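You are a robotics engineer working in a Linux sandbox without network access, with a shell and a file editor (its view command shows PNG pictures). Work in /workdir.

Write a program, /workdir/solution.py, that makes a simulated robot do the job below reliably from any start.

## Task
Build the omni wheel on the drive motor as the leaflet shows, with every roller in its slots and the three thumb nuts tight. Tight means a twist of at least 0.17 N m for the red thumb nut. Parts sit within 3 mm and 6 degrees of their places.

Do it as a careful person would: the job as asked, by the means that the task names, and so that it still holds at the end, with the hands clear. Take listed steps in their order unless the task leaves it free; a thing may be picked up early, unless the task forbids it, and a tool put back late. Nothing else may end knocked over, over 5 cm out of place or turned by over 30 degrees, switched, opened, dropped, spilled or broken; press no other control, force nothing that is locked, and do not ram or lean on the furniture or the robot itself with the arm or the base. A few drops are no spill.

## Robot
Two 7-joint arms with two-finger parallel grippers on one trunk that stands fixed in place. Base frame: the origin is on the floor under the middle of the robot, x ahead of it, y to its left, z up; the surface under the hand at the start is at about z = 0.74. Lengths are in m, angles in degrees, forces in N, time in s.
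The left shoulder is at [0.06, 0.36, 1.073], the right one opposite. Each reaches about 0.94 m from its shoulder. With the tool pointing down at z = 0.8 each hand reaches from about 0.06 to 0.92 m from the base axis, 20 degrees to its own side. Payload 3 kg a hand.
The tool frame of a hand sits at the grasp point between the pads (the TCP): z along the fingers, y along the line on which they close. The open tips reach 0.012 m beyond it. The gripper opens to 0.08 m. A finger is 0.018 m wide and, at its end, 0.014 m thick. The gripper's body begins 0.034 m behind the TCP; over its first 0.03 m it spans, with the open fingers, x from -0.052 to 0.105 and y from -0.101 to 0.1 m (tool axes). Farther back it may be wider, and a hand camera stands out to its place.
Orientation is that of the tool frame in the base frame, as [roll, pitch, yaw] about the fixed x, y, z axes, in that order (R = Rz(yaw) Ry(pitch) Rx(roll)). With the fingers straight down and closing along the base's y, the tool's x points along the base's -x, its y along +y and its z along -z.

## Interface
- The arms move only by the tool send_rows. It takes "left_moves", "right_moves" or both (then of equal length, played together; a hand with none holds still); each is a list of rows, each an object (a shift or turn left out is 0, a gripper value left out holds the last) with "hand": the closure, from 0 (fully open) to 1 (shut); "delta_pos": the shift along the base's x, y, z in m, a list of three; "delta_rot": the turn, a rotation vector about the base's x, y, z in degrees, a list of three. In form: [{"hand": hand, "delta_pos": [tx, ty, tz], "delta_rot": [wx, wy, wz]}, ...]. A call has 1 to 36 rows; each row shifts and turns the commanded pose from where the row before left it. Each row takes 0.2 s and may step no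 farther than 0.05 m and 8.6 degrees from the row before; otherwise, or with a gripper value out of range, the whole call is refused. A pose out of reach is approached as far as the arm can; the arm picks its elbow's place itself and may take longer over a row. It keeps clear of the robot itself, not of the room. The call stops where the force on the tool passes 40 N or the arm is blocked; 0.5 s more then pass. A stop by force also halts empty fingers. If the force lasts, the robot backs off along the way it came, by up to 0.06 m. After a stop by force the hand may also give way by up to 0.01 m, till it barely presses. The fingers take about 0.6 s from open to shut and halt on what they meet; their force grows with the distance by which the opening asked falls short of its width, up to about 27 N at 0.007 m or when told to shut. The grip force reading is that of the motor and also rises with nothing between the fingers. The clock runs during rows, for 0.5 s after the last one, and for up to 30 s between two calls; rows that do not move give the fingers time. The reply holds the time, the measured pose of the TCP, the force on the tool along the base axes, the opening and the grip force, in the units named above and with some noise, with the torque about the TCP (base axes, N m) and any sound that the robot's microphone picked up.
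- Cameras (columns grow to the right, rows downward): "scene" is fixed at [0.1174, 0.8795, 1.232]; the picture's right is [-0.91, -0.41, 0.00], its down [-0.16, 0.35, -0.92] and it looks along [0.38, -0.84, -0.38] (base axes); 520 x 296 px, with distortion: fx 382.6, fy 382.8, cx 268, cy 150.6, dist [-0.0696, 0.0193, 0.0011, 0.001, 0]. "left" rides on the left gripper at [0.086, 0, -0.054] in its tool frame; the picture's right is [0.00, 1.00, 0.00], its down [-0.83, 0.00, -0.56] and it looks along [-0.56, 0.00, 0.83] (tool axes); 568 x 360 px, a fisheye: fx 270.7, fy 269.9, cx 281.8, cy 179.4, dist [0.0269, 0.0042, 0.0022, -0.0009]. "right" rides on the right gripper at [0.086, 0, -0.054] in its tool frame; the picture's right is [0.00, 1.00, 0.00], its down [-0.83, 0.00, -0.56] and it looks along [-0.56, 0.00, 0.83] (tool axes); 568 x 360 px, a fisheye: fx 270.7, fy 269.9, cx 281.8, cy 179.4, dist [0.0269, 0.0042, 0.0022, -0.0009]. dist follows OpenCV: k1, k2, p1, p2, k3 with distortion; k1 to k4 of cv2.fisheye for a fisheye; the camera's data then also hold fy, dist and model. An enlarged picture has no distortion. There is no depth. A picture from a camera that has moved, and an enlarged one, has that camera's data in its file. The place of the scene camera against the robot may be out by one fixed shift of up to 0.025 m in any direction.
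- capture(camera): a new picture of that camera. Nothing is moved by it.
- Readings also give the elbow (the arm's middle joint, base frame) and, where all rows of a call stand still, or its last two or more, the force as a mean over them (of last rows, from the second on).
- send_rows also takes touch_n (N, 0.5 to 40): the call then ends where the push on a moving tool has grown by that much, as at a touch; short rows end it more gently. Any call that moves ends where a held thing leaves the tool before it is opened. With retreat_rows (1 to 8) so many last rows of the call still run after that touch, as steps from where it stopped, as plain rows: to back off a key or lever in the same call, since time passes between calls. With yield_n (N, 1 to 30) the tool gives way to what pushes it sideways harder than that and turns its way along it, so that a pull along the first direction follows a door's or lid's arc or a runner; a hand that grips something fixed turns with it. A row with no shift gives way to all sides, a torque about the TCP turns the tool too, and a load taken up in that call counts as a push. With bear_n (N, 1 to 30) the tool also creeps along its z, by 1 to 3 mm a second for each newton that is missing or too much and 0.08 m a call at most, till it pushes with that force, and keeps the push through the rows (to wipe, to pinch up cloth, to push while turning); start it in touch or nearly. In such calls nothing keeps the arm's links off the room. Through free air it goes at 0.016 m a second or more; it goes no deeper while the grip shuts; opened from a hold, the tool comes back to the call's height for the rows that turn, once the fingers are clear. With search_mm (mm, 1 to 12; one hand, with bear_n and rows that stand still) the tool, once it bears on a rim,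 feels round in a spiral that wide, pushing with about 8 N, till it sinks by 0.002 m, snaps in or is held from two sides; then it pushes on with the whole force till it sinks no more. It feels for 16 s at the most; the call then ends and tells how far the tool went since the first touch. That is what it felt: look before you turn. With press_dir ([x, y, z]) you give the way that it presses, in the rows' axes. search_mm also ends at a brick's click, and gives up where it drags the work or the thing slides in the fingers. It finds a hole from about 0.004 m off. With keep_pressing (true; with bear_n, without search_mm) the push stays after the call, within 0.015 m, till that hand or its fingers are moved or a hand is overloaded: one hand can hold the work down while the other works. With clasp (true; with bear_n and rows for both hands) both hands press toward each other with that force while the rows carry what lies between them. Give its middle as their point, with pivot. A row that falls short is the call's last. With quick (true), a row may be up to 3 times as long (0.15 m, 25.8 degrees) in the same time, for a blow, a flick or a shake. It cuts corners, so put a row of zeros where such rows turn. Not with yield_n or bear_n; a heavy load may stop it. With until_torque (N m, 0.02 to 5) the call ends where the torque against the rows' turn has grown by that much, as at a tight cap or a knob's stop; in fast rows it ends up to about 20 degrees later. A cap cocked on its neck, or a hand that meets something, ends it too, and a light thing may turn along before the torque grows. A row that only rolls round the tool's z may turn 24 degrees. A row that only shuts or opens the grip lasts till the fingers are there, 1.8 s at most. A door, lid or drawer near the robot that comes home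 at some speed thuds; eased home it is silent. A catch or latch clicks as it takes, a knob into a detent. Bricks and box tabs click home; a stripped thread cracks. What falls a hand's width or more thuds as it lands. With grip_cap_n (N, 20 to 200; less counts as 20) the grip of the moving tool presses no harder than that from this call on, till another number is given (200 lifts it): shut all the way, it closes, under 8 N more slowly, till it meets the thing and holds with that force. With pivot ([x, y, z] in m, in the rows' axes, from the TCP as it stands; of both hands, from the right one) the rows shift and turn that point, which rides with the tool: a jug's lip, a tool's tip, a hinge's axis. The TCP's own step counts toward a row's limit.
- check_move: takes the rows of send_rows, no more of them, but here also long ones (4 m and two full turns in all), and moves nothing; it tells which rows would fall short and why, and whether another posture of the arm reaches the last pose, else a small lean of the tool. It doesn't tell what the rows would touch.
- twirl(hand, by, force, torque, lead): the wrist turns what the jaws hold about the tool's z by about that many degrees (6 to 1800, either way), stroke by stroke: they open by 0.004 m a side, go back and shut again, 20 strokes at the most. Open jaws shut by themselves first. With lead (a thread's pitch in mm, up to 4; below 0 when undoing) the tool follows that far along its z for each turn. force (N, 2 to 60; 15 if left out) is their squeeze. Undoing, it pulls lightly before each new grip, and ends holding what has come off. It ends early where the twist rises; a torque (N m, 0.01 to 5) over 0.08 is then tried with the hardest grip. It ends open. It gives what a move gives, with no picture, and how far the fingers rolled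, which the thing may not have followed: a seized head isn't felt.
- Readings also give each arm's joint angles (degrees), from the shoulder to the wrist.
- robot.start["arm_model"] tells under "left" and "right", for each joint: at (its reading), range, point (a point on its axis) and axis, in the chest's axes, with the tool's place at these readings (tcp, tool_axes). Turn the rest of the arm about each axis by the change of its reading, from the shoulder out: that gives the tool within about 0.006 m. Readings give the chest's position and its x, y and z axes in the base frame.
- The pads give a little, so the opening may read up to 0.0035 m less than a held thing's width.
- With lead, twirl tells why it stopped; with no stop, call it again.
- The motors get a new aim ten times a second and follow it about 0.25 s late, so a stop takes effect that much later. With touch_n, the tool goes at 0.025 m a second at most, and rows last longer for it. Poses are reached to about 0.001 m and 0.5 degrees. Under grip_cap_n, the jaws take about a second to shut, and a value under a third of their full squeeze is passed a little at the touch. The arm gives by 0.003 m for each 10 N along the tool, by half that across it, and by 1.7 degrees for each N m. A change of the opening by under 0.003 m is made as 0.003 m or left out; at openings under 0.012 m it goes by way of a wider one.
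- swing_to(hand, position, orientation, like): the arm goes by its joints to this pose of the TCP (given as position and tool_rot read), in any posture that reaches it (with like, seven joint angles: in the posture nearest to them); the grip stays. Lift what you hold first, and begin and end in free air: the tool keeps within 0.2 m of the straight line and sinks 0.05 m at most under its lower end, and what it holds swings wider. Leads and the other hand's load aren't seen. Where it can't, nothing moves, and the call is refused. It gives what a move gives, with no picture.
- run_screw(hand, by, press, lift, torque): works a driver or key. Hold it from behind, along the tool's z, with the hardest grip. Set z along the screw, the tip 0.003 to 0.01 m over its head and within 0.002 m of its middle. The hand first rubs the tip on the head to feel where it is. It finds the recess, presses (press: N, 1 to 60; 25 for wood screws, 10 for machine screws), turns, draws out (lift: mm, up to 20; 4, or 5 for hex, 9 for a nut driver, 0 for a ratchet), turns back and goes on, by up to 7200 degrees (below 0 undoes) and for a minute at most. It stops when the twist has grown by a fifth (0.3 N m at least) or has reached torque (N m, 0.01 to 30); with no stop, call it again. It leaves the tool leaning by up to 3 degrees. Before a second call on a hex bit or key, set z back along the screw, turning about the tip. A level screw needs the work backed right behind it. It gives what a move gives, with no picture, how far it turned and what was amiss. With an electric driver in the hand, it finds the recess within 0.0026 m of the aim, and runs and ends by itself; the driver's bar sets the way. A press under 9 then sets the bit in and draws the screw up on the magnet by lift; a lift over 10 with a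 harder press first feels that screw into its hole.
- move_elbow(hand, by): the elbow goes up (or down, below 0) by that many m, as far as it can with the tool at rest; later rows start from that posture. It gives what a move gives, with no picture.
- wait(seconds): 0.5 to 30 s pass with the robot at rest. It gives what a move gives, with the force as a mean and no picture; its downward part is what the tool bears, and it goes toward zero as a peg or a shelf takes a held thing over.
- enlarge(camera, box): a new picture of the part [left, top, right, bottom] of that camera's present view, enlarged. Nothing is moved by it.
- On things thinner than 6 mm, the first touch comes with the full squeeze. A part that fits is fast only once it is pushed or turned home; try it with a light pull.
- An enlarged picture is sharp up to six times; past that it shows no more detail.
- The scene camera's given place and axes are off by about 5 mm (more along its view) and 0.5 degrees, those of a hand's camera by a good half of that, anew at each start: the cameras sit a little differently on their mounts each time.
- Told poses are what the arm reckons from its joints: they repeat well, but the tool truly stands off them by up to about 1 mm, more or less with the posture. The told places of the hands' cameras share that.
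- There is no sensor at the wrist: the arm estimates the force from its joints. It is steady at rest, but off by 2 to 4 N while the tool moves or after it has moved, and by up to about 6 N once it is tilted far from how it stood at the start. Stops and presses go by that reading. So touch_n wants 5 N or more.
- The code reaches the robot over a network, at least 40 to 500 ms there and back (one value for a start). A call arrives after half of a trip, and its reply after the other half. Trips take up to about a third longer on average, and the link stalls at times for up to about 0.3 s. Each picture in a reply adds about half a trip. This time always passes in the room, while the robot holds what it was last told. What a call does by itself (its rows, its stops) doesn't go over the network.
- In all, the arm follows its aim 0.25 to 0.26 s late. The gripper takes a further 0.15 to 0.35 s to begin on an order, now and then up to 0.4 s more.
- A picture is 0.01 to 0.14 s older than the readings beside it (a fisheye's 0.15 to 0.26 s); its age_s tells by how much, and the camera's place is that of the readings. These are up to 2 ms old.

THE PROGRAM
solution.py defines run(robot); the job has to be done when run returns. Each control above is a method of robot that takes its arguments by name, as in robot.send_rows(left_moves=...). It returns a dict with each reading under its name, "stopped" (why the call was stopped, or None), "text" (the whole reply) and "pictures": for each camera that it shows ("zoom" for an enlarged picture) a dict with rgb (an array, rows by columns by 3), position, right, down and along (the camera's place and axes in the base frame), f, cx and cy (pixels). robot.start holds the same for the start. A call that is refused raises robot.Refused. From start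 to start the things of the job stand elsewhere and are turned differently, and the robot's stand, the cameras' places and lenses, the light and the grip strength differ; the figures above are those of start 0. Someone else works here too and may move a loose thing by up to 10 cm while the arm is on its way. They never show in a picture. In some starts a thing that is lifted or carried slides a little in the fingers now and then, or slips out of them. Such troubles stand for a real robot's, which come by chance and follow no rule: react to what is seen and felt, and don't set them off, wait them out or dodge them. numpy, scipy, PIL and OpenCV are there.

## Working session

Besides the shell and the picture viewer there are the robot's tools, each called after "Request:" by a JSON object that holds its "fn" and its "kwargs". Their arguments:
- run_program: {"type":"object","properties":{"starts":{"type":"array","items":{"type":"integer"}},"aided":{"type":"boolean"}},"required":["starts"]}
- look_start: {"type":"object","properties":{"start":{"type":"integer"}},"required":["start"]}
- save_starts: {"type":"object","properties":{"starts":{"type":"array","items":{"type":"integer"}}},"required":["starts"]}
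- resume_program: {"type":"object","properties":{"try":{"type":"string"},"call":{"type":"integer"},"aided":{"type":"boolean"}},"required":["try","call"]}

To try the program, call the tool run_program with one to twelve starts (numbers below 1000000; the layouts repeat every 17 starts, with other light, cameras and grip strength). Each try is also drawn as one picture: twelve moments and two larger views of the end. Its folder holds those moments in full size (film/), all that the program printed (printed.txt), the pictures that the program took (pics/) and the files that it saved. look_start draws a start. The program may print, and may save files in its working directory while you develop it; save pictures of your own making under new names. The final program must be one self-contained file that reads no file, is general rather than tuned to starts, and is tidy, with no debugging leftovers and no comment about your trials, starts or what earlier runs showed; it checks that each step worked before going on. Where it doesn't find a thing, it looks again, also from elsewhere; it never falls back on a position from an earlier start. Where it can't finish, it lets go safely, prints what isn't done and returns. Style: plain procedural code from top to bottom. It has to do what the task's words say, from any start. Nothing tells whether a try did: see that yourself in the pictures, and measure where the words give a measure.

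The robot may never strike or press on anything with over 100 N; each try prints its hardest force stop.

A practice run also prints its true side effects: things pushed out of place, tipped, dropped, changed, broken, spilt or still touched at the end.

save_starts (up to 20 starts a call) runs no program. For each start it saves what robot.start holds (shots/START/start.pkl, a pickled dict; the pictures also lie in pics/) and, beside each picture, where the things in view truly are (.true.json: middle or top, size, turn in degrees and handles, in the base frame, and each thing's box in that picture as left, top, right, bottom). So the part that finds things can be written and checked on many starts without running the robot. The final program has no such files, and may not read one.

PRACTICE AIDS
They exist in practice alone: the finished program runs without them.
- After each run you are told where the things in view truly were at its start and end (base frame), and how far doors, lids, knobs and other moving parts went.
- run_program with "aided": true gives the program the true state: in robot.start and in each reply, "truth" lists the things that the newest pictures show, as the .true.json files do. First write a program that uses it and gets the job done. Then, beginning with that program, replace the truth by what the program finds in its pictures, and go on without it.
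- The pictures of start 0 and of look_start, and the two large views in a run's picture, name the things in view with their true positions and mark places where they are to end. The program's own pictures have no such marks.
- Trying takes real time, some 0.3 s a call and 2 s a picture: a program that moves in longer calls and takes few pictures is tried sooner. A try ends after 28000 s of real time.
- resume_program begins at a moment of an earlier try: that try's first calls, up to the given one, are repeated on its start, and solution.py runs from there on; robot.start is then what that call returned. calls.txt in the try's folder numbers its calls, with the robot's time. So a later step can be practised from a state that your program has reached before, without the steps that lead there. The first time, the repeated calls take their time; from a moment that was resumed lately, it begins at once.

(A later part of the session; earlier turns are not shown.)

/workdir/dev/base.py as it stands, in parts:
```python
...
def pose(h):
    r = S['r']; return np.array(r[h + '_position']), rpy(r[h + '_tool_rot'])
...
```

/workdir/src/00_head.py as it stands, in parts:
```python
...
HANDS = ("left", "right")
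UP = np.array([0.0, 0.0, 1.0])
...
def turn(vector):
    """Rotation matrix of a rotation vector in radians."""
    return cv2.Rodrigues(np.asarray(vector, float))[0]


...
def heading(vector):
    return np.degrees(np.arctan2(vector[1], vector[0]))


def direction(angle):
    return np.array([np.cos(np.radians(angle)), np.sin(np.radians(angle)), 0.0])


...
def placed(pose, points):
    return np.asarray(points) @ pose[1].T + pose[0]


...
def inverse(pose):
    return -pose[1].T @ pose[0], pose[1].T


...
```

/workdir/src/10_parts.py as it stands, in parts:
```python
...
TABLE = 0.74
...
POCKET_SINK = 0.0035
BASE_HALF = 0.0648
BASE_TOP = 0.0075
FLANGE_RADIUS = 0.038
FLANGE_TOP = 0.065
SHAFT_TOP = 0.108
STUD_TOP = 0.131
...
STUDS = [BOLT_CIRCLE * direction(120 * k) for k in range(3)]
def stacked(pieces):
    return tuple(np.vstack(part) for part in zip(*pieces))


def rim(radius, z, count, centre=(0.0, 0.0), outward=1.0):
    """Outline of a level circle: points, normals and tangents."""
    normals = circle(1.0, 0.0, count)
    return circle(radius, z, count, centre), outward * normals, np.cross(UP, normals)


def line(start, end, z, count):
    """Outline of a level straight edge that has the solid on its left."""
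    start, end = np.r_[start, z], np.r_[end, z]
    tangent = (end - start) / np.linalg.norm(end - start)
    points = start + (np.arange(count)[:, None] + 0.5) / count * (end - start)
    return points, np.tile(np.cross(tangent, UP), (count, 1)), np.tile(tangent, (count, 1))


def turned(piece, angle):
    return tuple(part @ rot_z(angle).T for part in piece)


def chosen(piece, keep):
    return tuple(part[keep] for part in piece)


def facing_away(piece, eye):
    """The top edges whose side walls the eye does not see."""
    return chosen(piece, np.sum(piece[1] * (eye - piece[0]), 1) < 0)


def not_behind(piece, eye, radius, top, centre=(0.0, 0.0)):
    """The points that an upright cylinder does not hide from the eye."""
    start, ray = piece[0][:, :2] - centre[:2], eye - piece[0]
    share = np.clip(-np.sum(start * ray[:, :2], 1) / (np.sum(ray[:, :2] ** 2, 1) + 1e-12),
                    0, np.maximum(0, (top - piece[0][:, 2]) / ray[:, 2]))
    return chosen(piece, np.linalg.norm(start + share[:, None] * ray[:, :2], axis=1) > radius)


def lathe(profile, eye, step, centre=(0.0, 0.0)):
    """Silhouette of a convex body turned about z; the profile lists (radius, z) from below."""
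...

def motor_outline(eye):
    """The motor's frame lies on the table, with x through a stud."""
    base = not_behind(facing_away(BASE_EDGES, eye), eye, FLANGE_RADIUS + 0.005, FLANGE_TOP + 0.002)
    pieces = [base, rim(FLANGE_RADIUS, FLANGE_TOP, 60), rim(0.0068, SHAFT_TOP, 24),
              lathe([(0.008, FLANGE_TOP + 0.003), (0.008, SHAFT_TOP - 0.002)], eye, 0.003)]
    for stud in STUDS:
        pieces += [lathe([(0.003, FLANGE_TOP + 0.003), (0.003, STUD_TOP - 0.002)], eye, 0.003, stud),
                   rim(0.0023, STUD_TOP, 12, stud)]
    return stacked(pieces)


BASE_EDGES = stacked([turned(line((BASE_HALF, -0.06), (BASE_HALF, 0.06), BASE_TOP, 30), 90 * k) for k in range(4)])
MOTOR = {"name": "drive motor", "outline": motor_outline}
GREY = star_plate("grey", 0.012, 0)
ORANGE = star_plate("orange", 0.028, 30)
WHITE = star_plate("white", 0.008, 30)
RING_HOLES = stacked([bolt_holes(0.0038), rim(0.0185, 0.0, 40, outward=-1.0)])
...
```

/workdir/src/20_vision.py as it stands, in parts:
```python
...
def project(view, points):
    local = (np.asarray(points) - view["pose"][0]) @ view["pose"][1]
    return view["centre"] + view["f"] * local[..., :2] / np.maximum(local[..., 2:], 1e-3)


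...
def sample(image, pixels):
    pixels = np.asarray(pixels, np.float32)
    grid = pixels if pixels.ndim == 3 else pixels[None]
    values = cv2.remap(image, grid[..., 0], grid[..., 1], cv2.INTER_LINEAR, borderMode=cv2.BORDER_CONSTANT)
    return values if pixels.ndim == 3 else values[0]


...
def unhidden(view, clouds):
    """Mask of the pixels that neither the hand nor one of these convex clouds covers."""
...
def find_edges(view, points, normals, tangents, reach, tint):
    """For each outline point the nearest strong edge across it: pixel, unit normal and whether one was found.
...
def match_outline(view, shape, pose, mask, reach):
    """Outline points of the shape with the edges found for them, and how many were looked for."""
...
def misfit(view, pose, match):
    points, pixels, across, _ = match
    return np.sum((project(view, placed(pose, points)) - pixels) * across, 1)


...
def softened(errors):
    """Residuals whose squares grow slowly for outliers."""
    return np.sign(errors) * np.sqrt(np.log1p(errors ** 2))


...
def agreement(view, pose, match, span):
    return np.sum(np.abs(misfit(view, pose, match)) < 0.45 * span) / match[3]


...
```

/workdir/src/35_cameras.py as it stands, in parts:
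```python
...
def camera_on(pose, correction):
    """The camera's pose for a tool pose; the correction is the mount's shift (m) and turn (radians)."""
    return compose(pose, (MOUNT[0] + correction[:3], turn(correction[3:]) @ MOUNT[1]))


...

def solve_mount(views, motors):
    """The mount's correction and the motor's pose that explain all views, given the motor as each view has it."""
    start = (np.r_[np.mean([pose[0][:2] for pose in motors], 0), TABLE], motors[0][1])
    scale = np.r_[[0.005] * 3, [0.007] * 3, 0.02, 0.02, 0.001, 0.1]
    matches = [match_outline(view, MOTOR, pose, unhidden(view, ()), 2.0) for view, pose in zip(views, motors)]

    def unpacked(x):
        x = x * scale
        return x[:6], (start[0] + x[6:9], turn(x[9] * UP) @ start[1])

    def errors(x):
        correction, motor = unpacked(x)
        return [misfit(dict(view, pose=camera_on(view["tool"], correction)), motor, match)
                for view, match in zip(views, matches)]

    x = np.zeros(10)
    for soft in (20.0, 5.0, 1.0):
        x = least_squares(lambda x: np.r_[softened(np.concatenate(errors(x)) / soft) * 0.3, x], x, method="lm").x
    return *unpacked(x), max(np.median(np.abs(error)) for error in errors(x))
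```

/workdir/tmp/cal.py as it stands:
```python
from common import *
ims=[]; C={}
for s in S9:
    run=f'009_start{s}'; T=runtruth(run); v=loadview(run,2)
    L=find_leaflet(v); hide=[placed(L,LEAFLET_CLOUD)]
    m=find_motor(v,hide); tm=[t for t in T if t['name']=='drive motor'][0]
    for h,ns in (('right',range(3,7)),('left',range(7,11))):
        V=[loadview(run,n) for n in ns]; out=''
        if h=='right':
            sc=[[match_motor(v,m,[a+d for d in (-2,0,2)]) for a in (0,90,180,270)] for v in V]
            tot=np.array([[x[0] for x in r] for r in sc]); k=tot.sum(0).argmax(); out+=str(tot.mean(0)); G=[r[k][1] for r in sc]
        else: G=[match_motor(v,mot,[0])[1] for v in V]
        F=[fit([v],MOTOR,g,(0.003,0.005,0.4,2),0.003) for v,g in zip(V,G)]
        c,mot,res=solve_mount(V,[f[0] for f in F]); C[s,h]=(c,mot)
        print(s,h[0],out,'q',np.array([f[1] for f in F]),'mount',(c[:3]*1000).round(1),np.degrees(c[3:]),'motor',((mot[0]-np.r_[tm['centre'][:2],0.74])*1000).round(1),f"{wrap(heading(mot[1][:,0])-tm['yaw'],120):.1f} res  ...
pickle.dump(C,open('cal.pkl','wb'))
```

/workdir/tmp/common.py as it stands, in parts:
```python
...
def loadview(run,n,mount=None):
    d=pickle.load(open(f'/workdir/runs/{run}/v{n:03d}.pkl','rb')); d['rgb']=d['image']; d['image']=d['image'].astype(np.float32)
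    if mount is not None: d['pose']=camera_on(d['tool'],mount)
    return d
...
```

View /workdir/tmp/m1.png

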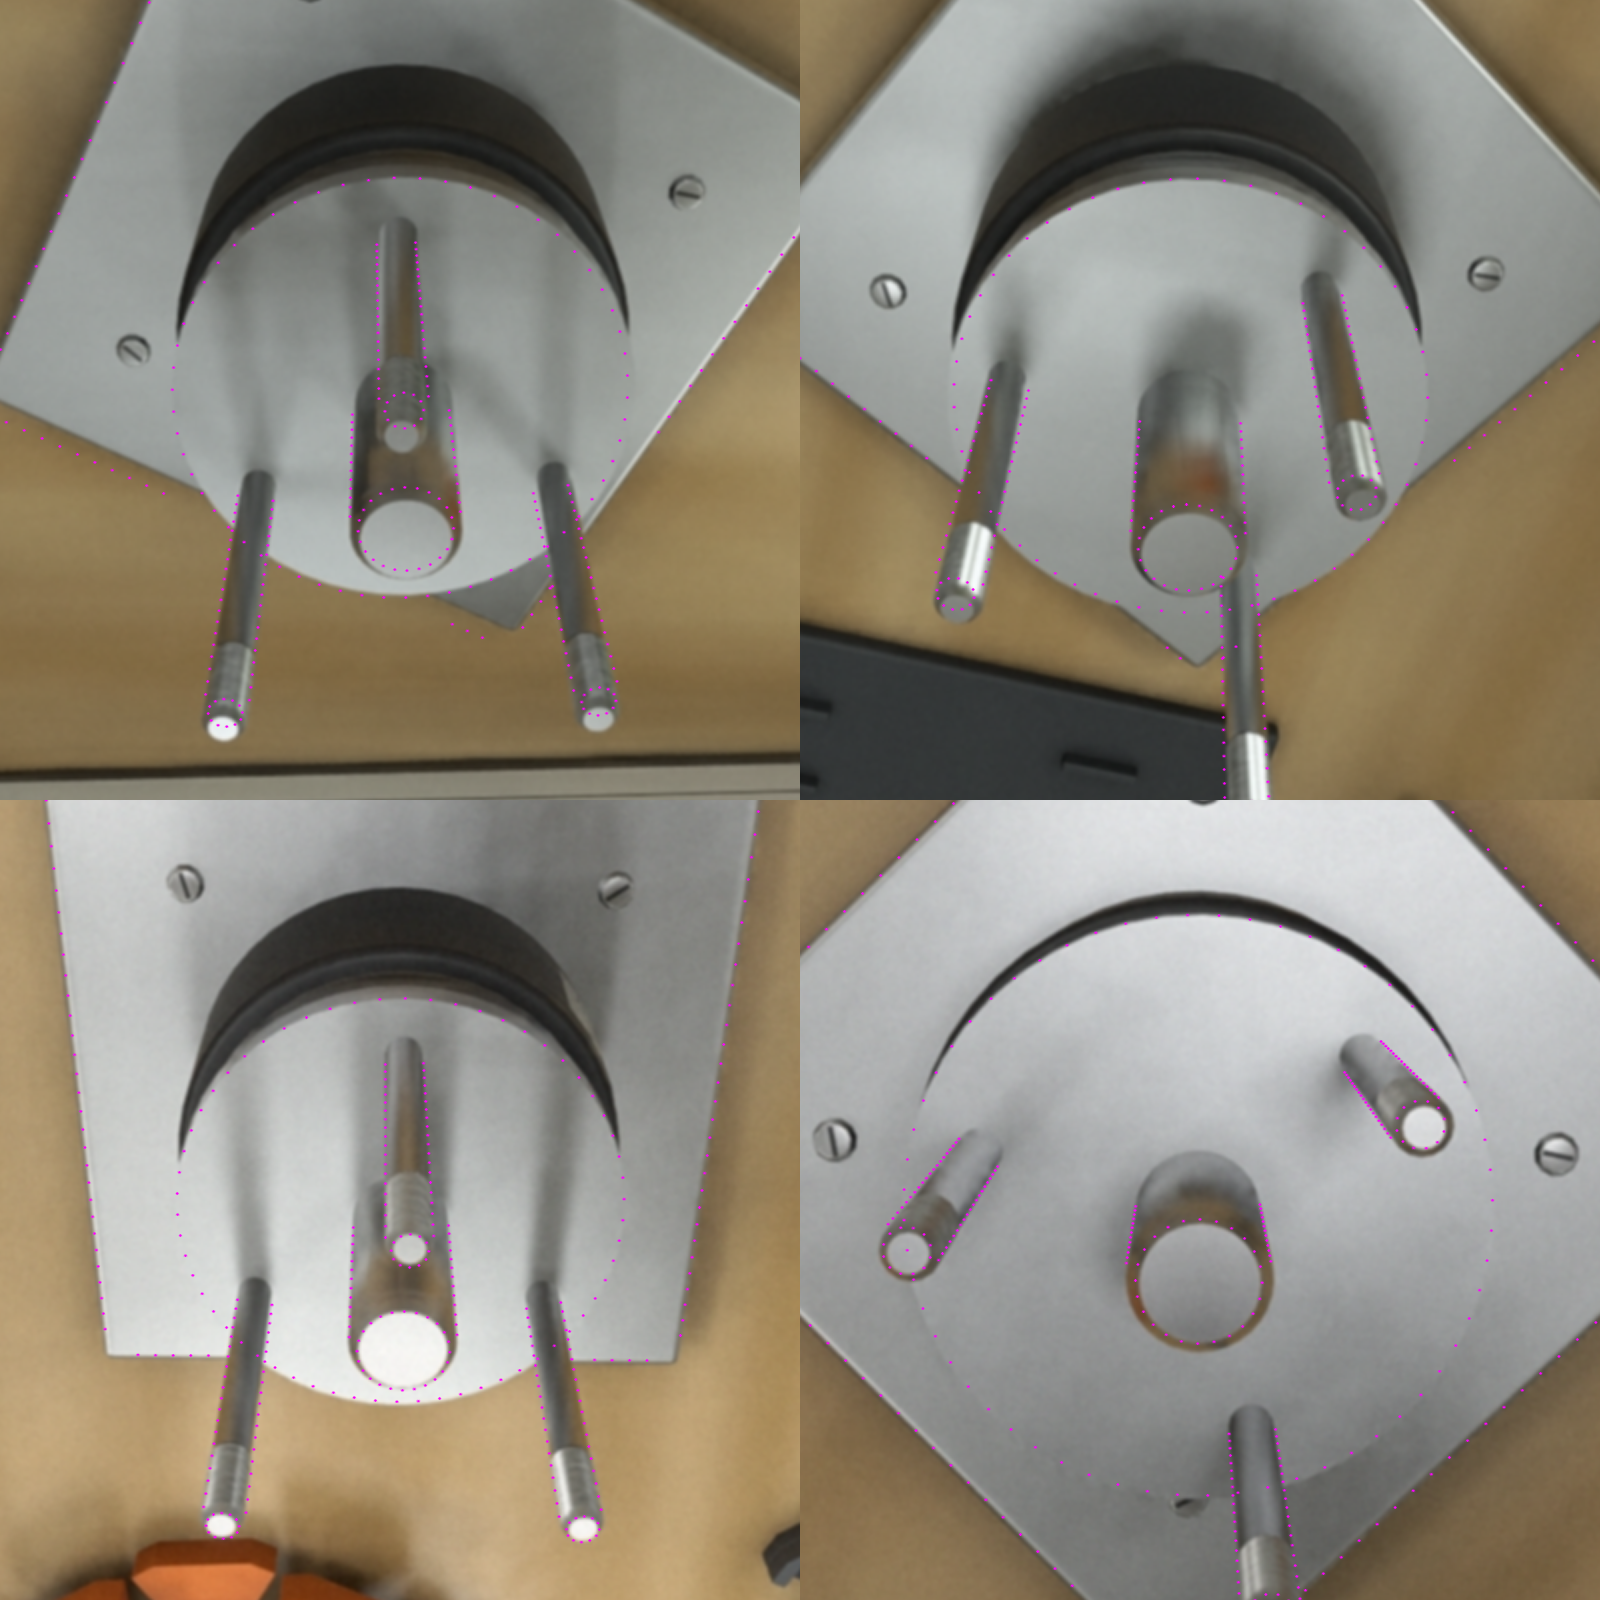

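```bash
cd /workdir/tmp && cat > dims.py <<'E'
from common import *
C=pickle.load(open('cal.pkl','rb'))
names='half btop fr ftop sr stop str_ tr thr ttop ttr br bolt scr scrr scz'.split()
g0=np.array([64.8,7.5,38.6,65,8,108,6.8,2.8,3,131,2.2,40,29,45,3.3,8.5])/1000
def outl(g,eye,ref=None):
    half,btop,fr,ftop,sr,stop,str_,tr,thr,ttop,ttr,br,bolt,scr,scrr,scz=g
    base=stacked([turned(line((half,-0.06),(half,0.06),btop,30),90*k) for k in range(4)])
    L=[base,rim(fr,ftop,60),rim(str_,stop,24),lathe([(sr,0.068),(sr,0.106)],eye,0.003),rim(br,btop,60)]
    L+=[stacked([turned(rim(scrr,scz,12,(scr,scr)),90*k) for k in range(4)])]
    for k in range(3):
        c=bolt*direction(120*k)
        L+=[lathe([(tr,0.068),(tr,0.113)],eye,0.003,c),lathe([(thr,0.118),(thr,0.129)],eye,0.003,c),rim(ttr,ttop,12,c)]
    if ref is None:
        ref=[np.ones(len(p[0]),bool) for p in L]
        def nb(p):
            q=not_behind((p[0],np.arange(len(p[0]))[:,None]),eye,0.044,0.067)[1][:,0]; m=np.zeros(len(p[0]),bool); m[q]=True; return m
        ref[0]=nb(L[0])&(np.sum(L[0][1]*(eye-L[0][0]),1)<0); ref[5]=nb(L[5]); ref[4]=np.sum(L[4][1]*(eye-L[4][0]),1)>0.02
    return stacked([chosen(p,m) for p,m in zip(L,ref)]),ref
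g=g0.copy(); sets=[(s,h) for s in (1,2,3,6,9,13,14) for h in HANDS]
V={k:[loadview(f'009_start{k[0]}',n) for n in (range(3,7) if k[1]=='right' else range(7,11))] for k in sets}
X={k:np.r_[C[k][0],C[k][1][0],np.radians(heading(C[k][1][1][:,0]))] for k in sets}
def res(k,x,g,M):
    m=(x[6:9],turn(x[9]*UP)); out=[]
    for v,(eye,ref,ok,pix,ac) in zip(V[k],M):
        vv=dict(v,pose=camera_on(v['tool'],x[:6])); P=outl(g,eye,ref)[0][0][ok]
        out.append(np.sum((project(vv,placed(m,P))-pix)*ac,1))
    return np.concatenate(out)
for span in (5,4,3,3,2,2,2):
    H=np.diag(1/np.full(len(g),0.002)**2); b=-(g-g0)/0.002**2; keep={}; allr=[]
    for k in sets:
        x=X[k]; m=(x[6:9],turn(x[9]*UP)); M=[]
        for v in V[k]:
            vv=dict(v,pose=camera_on(v['tool'],x[:6])); eye=placed(inverse(m),vv['pose'][0]); (P,N,Tn),ref=outl(g,eye)
            pix,ac,f=find_edges(vv,placed(m,P),N@m[1].T,Tn@m[1].T,span,None); f&=sample(unhidden(vv,()),project(vv,placed(m,P)))>0
            M.append((eye,ref,f,pix[f],ac[f]))
        r=res(k,x,g,M); allr.append(r); w=1/np.sqrt(1+(r/(span/4))**2)/2.0
        Jx=np.array([(res(k,x+1e-5*e,g,M)-r)/1e-5 for e in np.eye(10)]).T*w[:,None]; Jg=np.array([(res(k,x,g+1e-5*e,M)-r)/1e-5 for e in np.eye(len(g))]).T*w[:,None]
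        pr=np.r_[[1/0.005**2]*3,[1/0.007**2]*3,0,0,1/0.001**2,0]; x0=np.r_[np.zeros(8),0.74,0]
        A=np.linalg.inv(Jx.T@Jx+np.diag(pr)); bx=-Jx.T@(r*w)-pr*(x-x0); B=Jx.T@Jg
        H+=Jg.T@Jg-B.T@A@B; b+=-Jg.T@(r*w)-B.T@A@bx; keep[k]=(A,bx,B)
    dg=np.linalg.solve(H,b); g=g+dg
    for k in sets: A,bx,B=keep[k]; X[k]=X[k]+A@(bx-B@dg)
    print(span,np.median(np.abs(np.concatenate(allr))).round(3),{n:round(float(a*1000),2) for n,a in zip(names,g)} if span in(4,2) else '')
print(np.array([X[k][8]-0.74 for k in sets])*1000)
E
python3 dims.py
```

```text
5 1.0 
4 0.465 {'half': 64.16, 'btop': 8.76, 'fr': 38.27, 'ftop': 65.49, 'sr': 8.01, 'stop': 108.06, 'str_': 6.64, 'tr': 2.88, 'thr': 2.97, 'ttop': 131.01, 'ttr': 2.07, 'br': 39.92, 'bolt': 29.14, 'scr': 44.85, 'scrr': 3.36, 'scz': 9.52}
3 0.325 
3 0.285 
2 0.272 {'half': 64.09, 'btop': 8.86, 'fr': 38.15, 'ftop': 65.75, 'sr': 8.01, 'stop': 107.99, 'str_': 6.55, 'tr': 2.89, 'thr': 3.01, 'ttop': 131.07, 'ttr': 2.0, 'br': 39.9, 'bolt': 29.12, 'scr': 44.84, 'scrr': 3.35, 'scz': 9.8}
2 0.263 {'half': 64.08, 'btop': 8.86, 'fr': 38.15, 'ftop': 65.76, 'sr': 8.01, 'stop': 107.95, 'str_': 6.54, 'tr': 2.89, 'thr': 3.01, 'ttop': 131.07, 'ttr': 1.99, 'br': 39.9, 'bolt': 29.12, 'scr': 44.84, 'scrr': 3.36, 'scz': 9.82}
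2 0.258 {'half': 64.08, 'btop': 8.87, 'fr': 38.14, 'ftop': 65.78, 'sr': 8.01, 'stop': 107.93, 'str_': 6.54, 'tr': 2.89, 'thr': 3.01, 'ttop': 131.08, 'ttr': 1.99, 'br': 39.89, 'bolt': 29.11, 'scr': 44.84, 'scrr': 3.36, 'scz': 9.85}
[ 0.57 -0.1  -0.28  0.42  0.01 -0.42  0.78  0.06 -0.42  0.07 -0.2   0.43 -0.49  0.46]
```

```bash
cd /workdir && python3 - <<'E'
s=open('src/10_parts.py').read()
s=s.replace("BASE_HALF = 0.0648\nBASE_TOP = 0.0075\nFLANGE_RADIUS = 0.038\nFLANGE_TOP = 0.065","BASE_HALF = 0.0641\nBASE_TOP = 0.0089\nBODY_RADIUS = 0.0399\nFLANGE_TOP = 0.0658")
i=s.index('def motor_outline'); j=s.index('GREY = ')
s=s[:i]+'''def motor_outline(eye):
    """The motor's frame lies on the table, with x through a stud."""
    foot = rim(BODY_RADIUS, BASE_TOP, 60)
    pieces = [not_behind(stacked([facing_away(BASE_EDGES, eye), BASE_SCREWS]), eye, BODY_RADIUS + 0.004, FLANGE_TOP),
              chosen(foot, np.sum(foot[1] * (eye - foot[0]), 1) > 0.02), rim(0.03815, FLANGE_TOP, 60),
              lathe([(0.008, FLANGE_TOP + 0.002), (0.008, SHAFT_TOP - 0.002)], eye, 0.003), rim(0.00655, SHAFT_TOP, 24)]
    for stud in STUDS:
        pieces += [lathe([(0.0029, FLANGE_TOP + 0.002), (0.003, STUD_TOP - 0.002)], eye, 0.003, stud),
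                   rim(0.002, STUD_TOP, 12, stud)]
    return stacked(pieces)


BASE_EDGES = stacked([turned(line((BASE_HALF, -0.06), (BASE_HALF, 0.06), BASE_TOP, 30), 90 * k) for k in range(4)])
BASE_SCREWS = stacked([turned(rim(0.00335, BASE_TOP + 0.001, 12, (0.04485, 0.04485)), 90 * k) for k in range(4)])
MOTOR = {"name": "drive motor", "outline": motor_outline}
'''+s[j:]
open('src/10_parts.py','w').write(s)
s=open('src/35_cameras.py').read()
i=s.index('def solve_mount')
s=s[:i]+'''def solve_mount(views, motors):
    """The mount's correction and the motor's pose that explain all views, given the motor as each view has it.

    Also tells how well the worst view agrees with them.
    """
    start = (np.r_[np.mean([pose[0][:2] for pose in motors], 0), TABLE], motors[0][1])
    scale = np.r_[[0.005] * 3, [0.007] * 3, 0.02, 0.02, 0.001, 0.1]

    def unpacked(x):
        x = x * scale
        return [dict(view, pose=camera_on(view["tool"], x[:6])) for view in views], (start[0] + x[6:9], turn(x[9] * UP) @ start[1])

    def cost(x):
        corrected, motor = unpacked(x)
        return np.concatenate([0.4 * softened(4 * misfit(view, motor, match) / span)
                               for view, match in zip(corrected, matches)] + [x])

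    x = np.zeros(10)
    matches = [match_outline(view, MOTOR, pose, unhidden(view, ()), 2) for view, pose in zip(views, motors)]
    for span in (40, 8, 6, 4, 3, 2, 2):
        x = least_squares(cost, x, method="lm").x
        corrected, motor = unpacked(x)
        matches = [match_outline(view, MOTOR, motor, unhidden(view, ()), min(span, 8)) for view in corrected]
    return (x * scale)[:6], motor, min(agreement(view, motor, match, 2) for view, match in zip(corrected, matches))


'''
open('src/35_cameras.py','w').write(s)
E
cd tmp; python3 cal.py | cut -c1-170
```

```text
1 r [0.45 0.42 0.43 0.71] q [0.91 0.86 0.86 0.79] mount [-1.8 -1.1  1.6] [-0.18 -0.07 -0.41] motor [0.6 0.  0.1] 0.5 res 0.79
1 l  q [0.89 0.84 0.86 0.88] mount [ 0.3  3.1 -2. ] [ 0.02 -0.02  0.26] motor [ 0.3 -0.   0.7] -0.2 res 0.77
2 r [0.41 0.4  0.41 0.62] q [0.82 0.89 0.87 0.8 ] mount [0. 2. 0.] [-0.24 -0.16 -0.12] motor [ 0.4 -0.   0.6] 0.5 res 0.73
2 l  q [0.83 0.76 0.84 0.87] mount [ 2.9  2.6 -1.1] [ 0.02 -0.17  0.06] motor [ 0.1  0.5 -0.1] 0.4 res 0.75
3 r [0.42 0.43 0.7  0.44] q [0.9  0.88 0.83 0.79] mount [ 0.3 -3.3  2. ] [-0.54 -0.25  0.48] motor [ 0.3  0.2 -0.3] 0.3 res 0.72
3 l  q [0.9  0.89 0.86 0.87] mount [-0.3  1.8  0.7] [ 0.19 -0.01  0.39] motor [0.5 0.9 0. ] 0.2 res 0.81
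6 r [0.37 0.36 0.37 0.57] q [0.89 0.85 0.81 0.8 ] mount [ 0.7 -1.9 -2.2] [ 0.   -0.07  0.37] motor [0.6 1.2 0.3] -0.0 res 0.72
6 l  q [0.87 0.85 0.87 0.86] mount [ 0.8  2.  -1.1] [-0.05 -0.2   0.34] motor [0.5 1.6 0.7] -0.5 res 0.73
9 r [0.44 0.42 0.43 0.7 ] q [0.86 0.88 0.81 0.81] mount [-0.8 -1.9  0.5] [-0.28 -0.12 -0.14] motor [-0.4 -0.2  0.1] -0.2 res 0.68
9 l  q [0.86 0.89 0.88 0.87] mount [-0.2 -1.5  0.7] [ 0.13 -0.12  0.13] motor [ 0.3  0.3 -0.4] -0.3 res 0.81
10 r [0.5  0.34 0.31 0.32] q [0.83 0.87 0.84 0.8 ] mount [ 4.6 -2.3 -5.9] [ 0.   -0.07  0.2 ] motor [-0.5  1.9 -0.2] -0.3 res 0.77
10 l  q [0.83 0.8  0.53 0.79] mount [-2.7 -1.5  7.8] [-0.23  0.02  0.2 ] motor [-0.1  0.9  0.3] -0.4 res 0.71
11 r [0.37 0.6  0.37 0.36] q [0.87 0.88 0.77 0.8 ] mount [-3.6 -3.1  4.6] [-0.42 -0.07 -0.6 ] motor [-0.7 -0.9 -0.3] 0.4 res 0.65
11 l  q [0.87 0.79 0.84 0.89] mount [ 3.7  1.  -4.2] [-0.61 -0.2   0.98] motor [-0.5 -0.5  0.3] -0.7 res 0.63
12 r [0.4  0.4  0.4  0.65] q [0.86 0.84 0.86 0.79] mount [ 2.6 -3.2  0.3] [ 0.09 -0.68 -0.12] motor [-1.   0.6  0.7] -0.6 res 0.53
12 l  q [0.87 0.83 0.81 0.88] mount [ 0.6 -0.7  0. ] [-0.02  0.16  0.32] motor [-0.3  0.2  0.6] -0.6 res 0.76
13 r [0.36 0.36 0.35 0.55] q [0.81 0.81 0.87 0.8 ] mount [-1.7 -2.1  0.8] [ 0.11 -0.39 -0.24] motor [-0.9  0.4  0.6] 0.8 res 0.74
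13 l  q [0.89 0.85 0.85 0.88] mount [ 3.5  4.  -2.4] [-0.05 -0.14 -0.29] motor [ 0.8 -0.4 -0. ] 0.8 res 0.76
14 r [0.41 0.38 0.39 0.59] q [0.83 0.84 0.85 0.79] mount [ 5.2  2.5 -2.2] [0.1  0.18 0.14] motor [0.8 0.7 0.6] 0.1 res 0.79
14 l  q [0.88 0.79 0.78 0.83] mount [ 1.4 -0.8  0. ] [ 0.08 -0.02  0.13] motor [ 0.4  0.7 -0.4] 0.6 res 0.66
```

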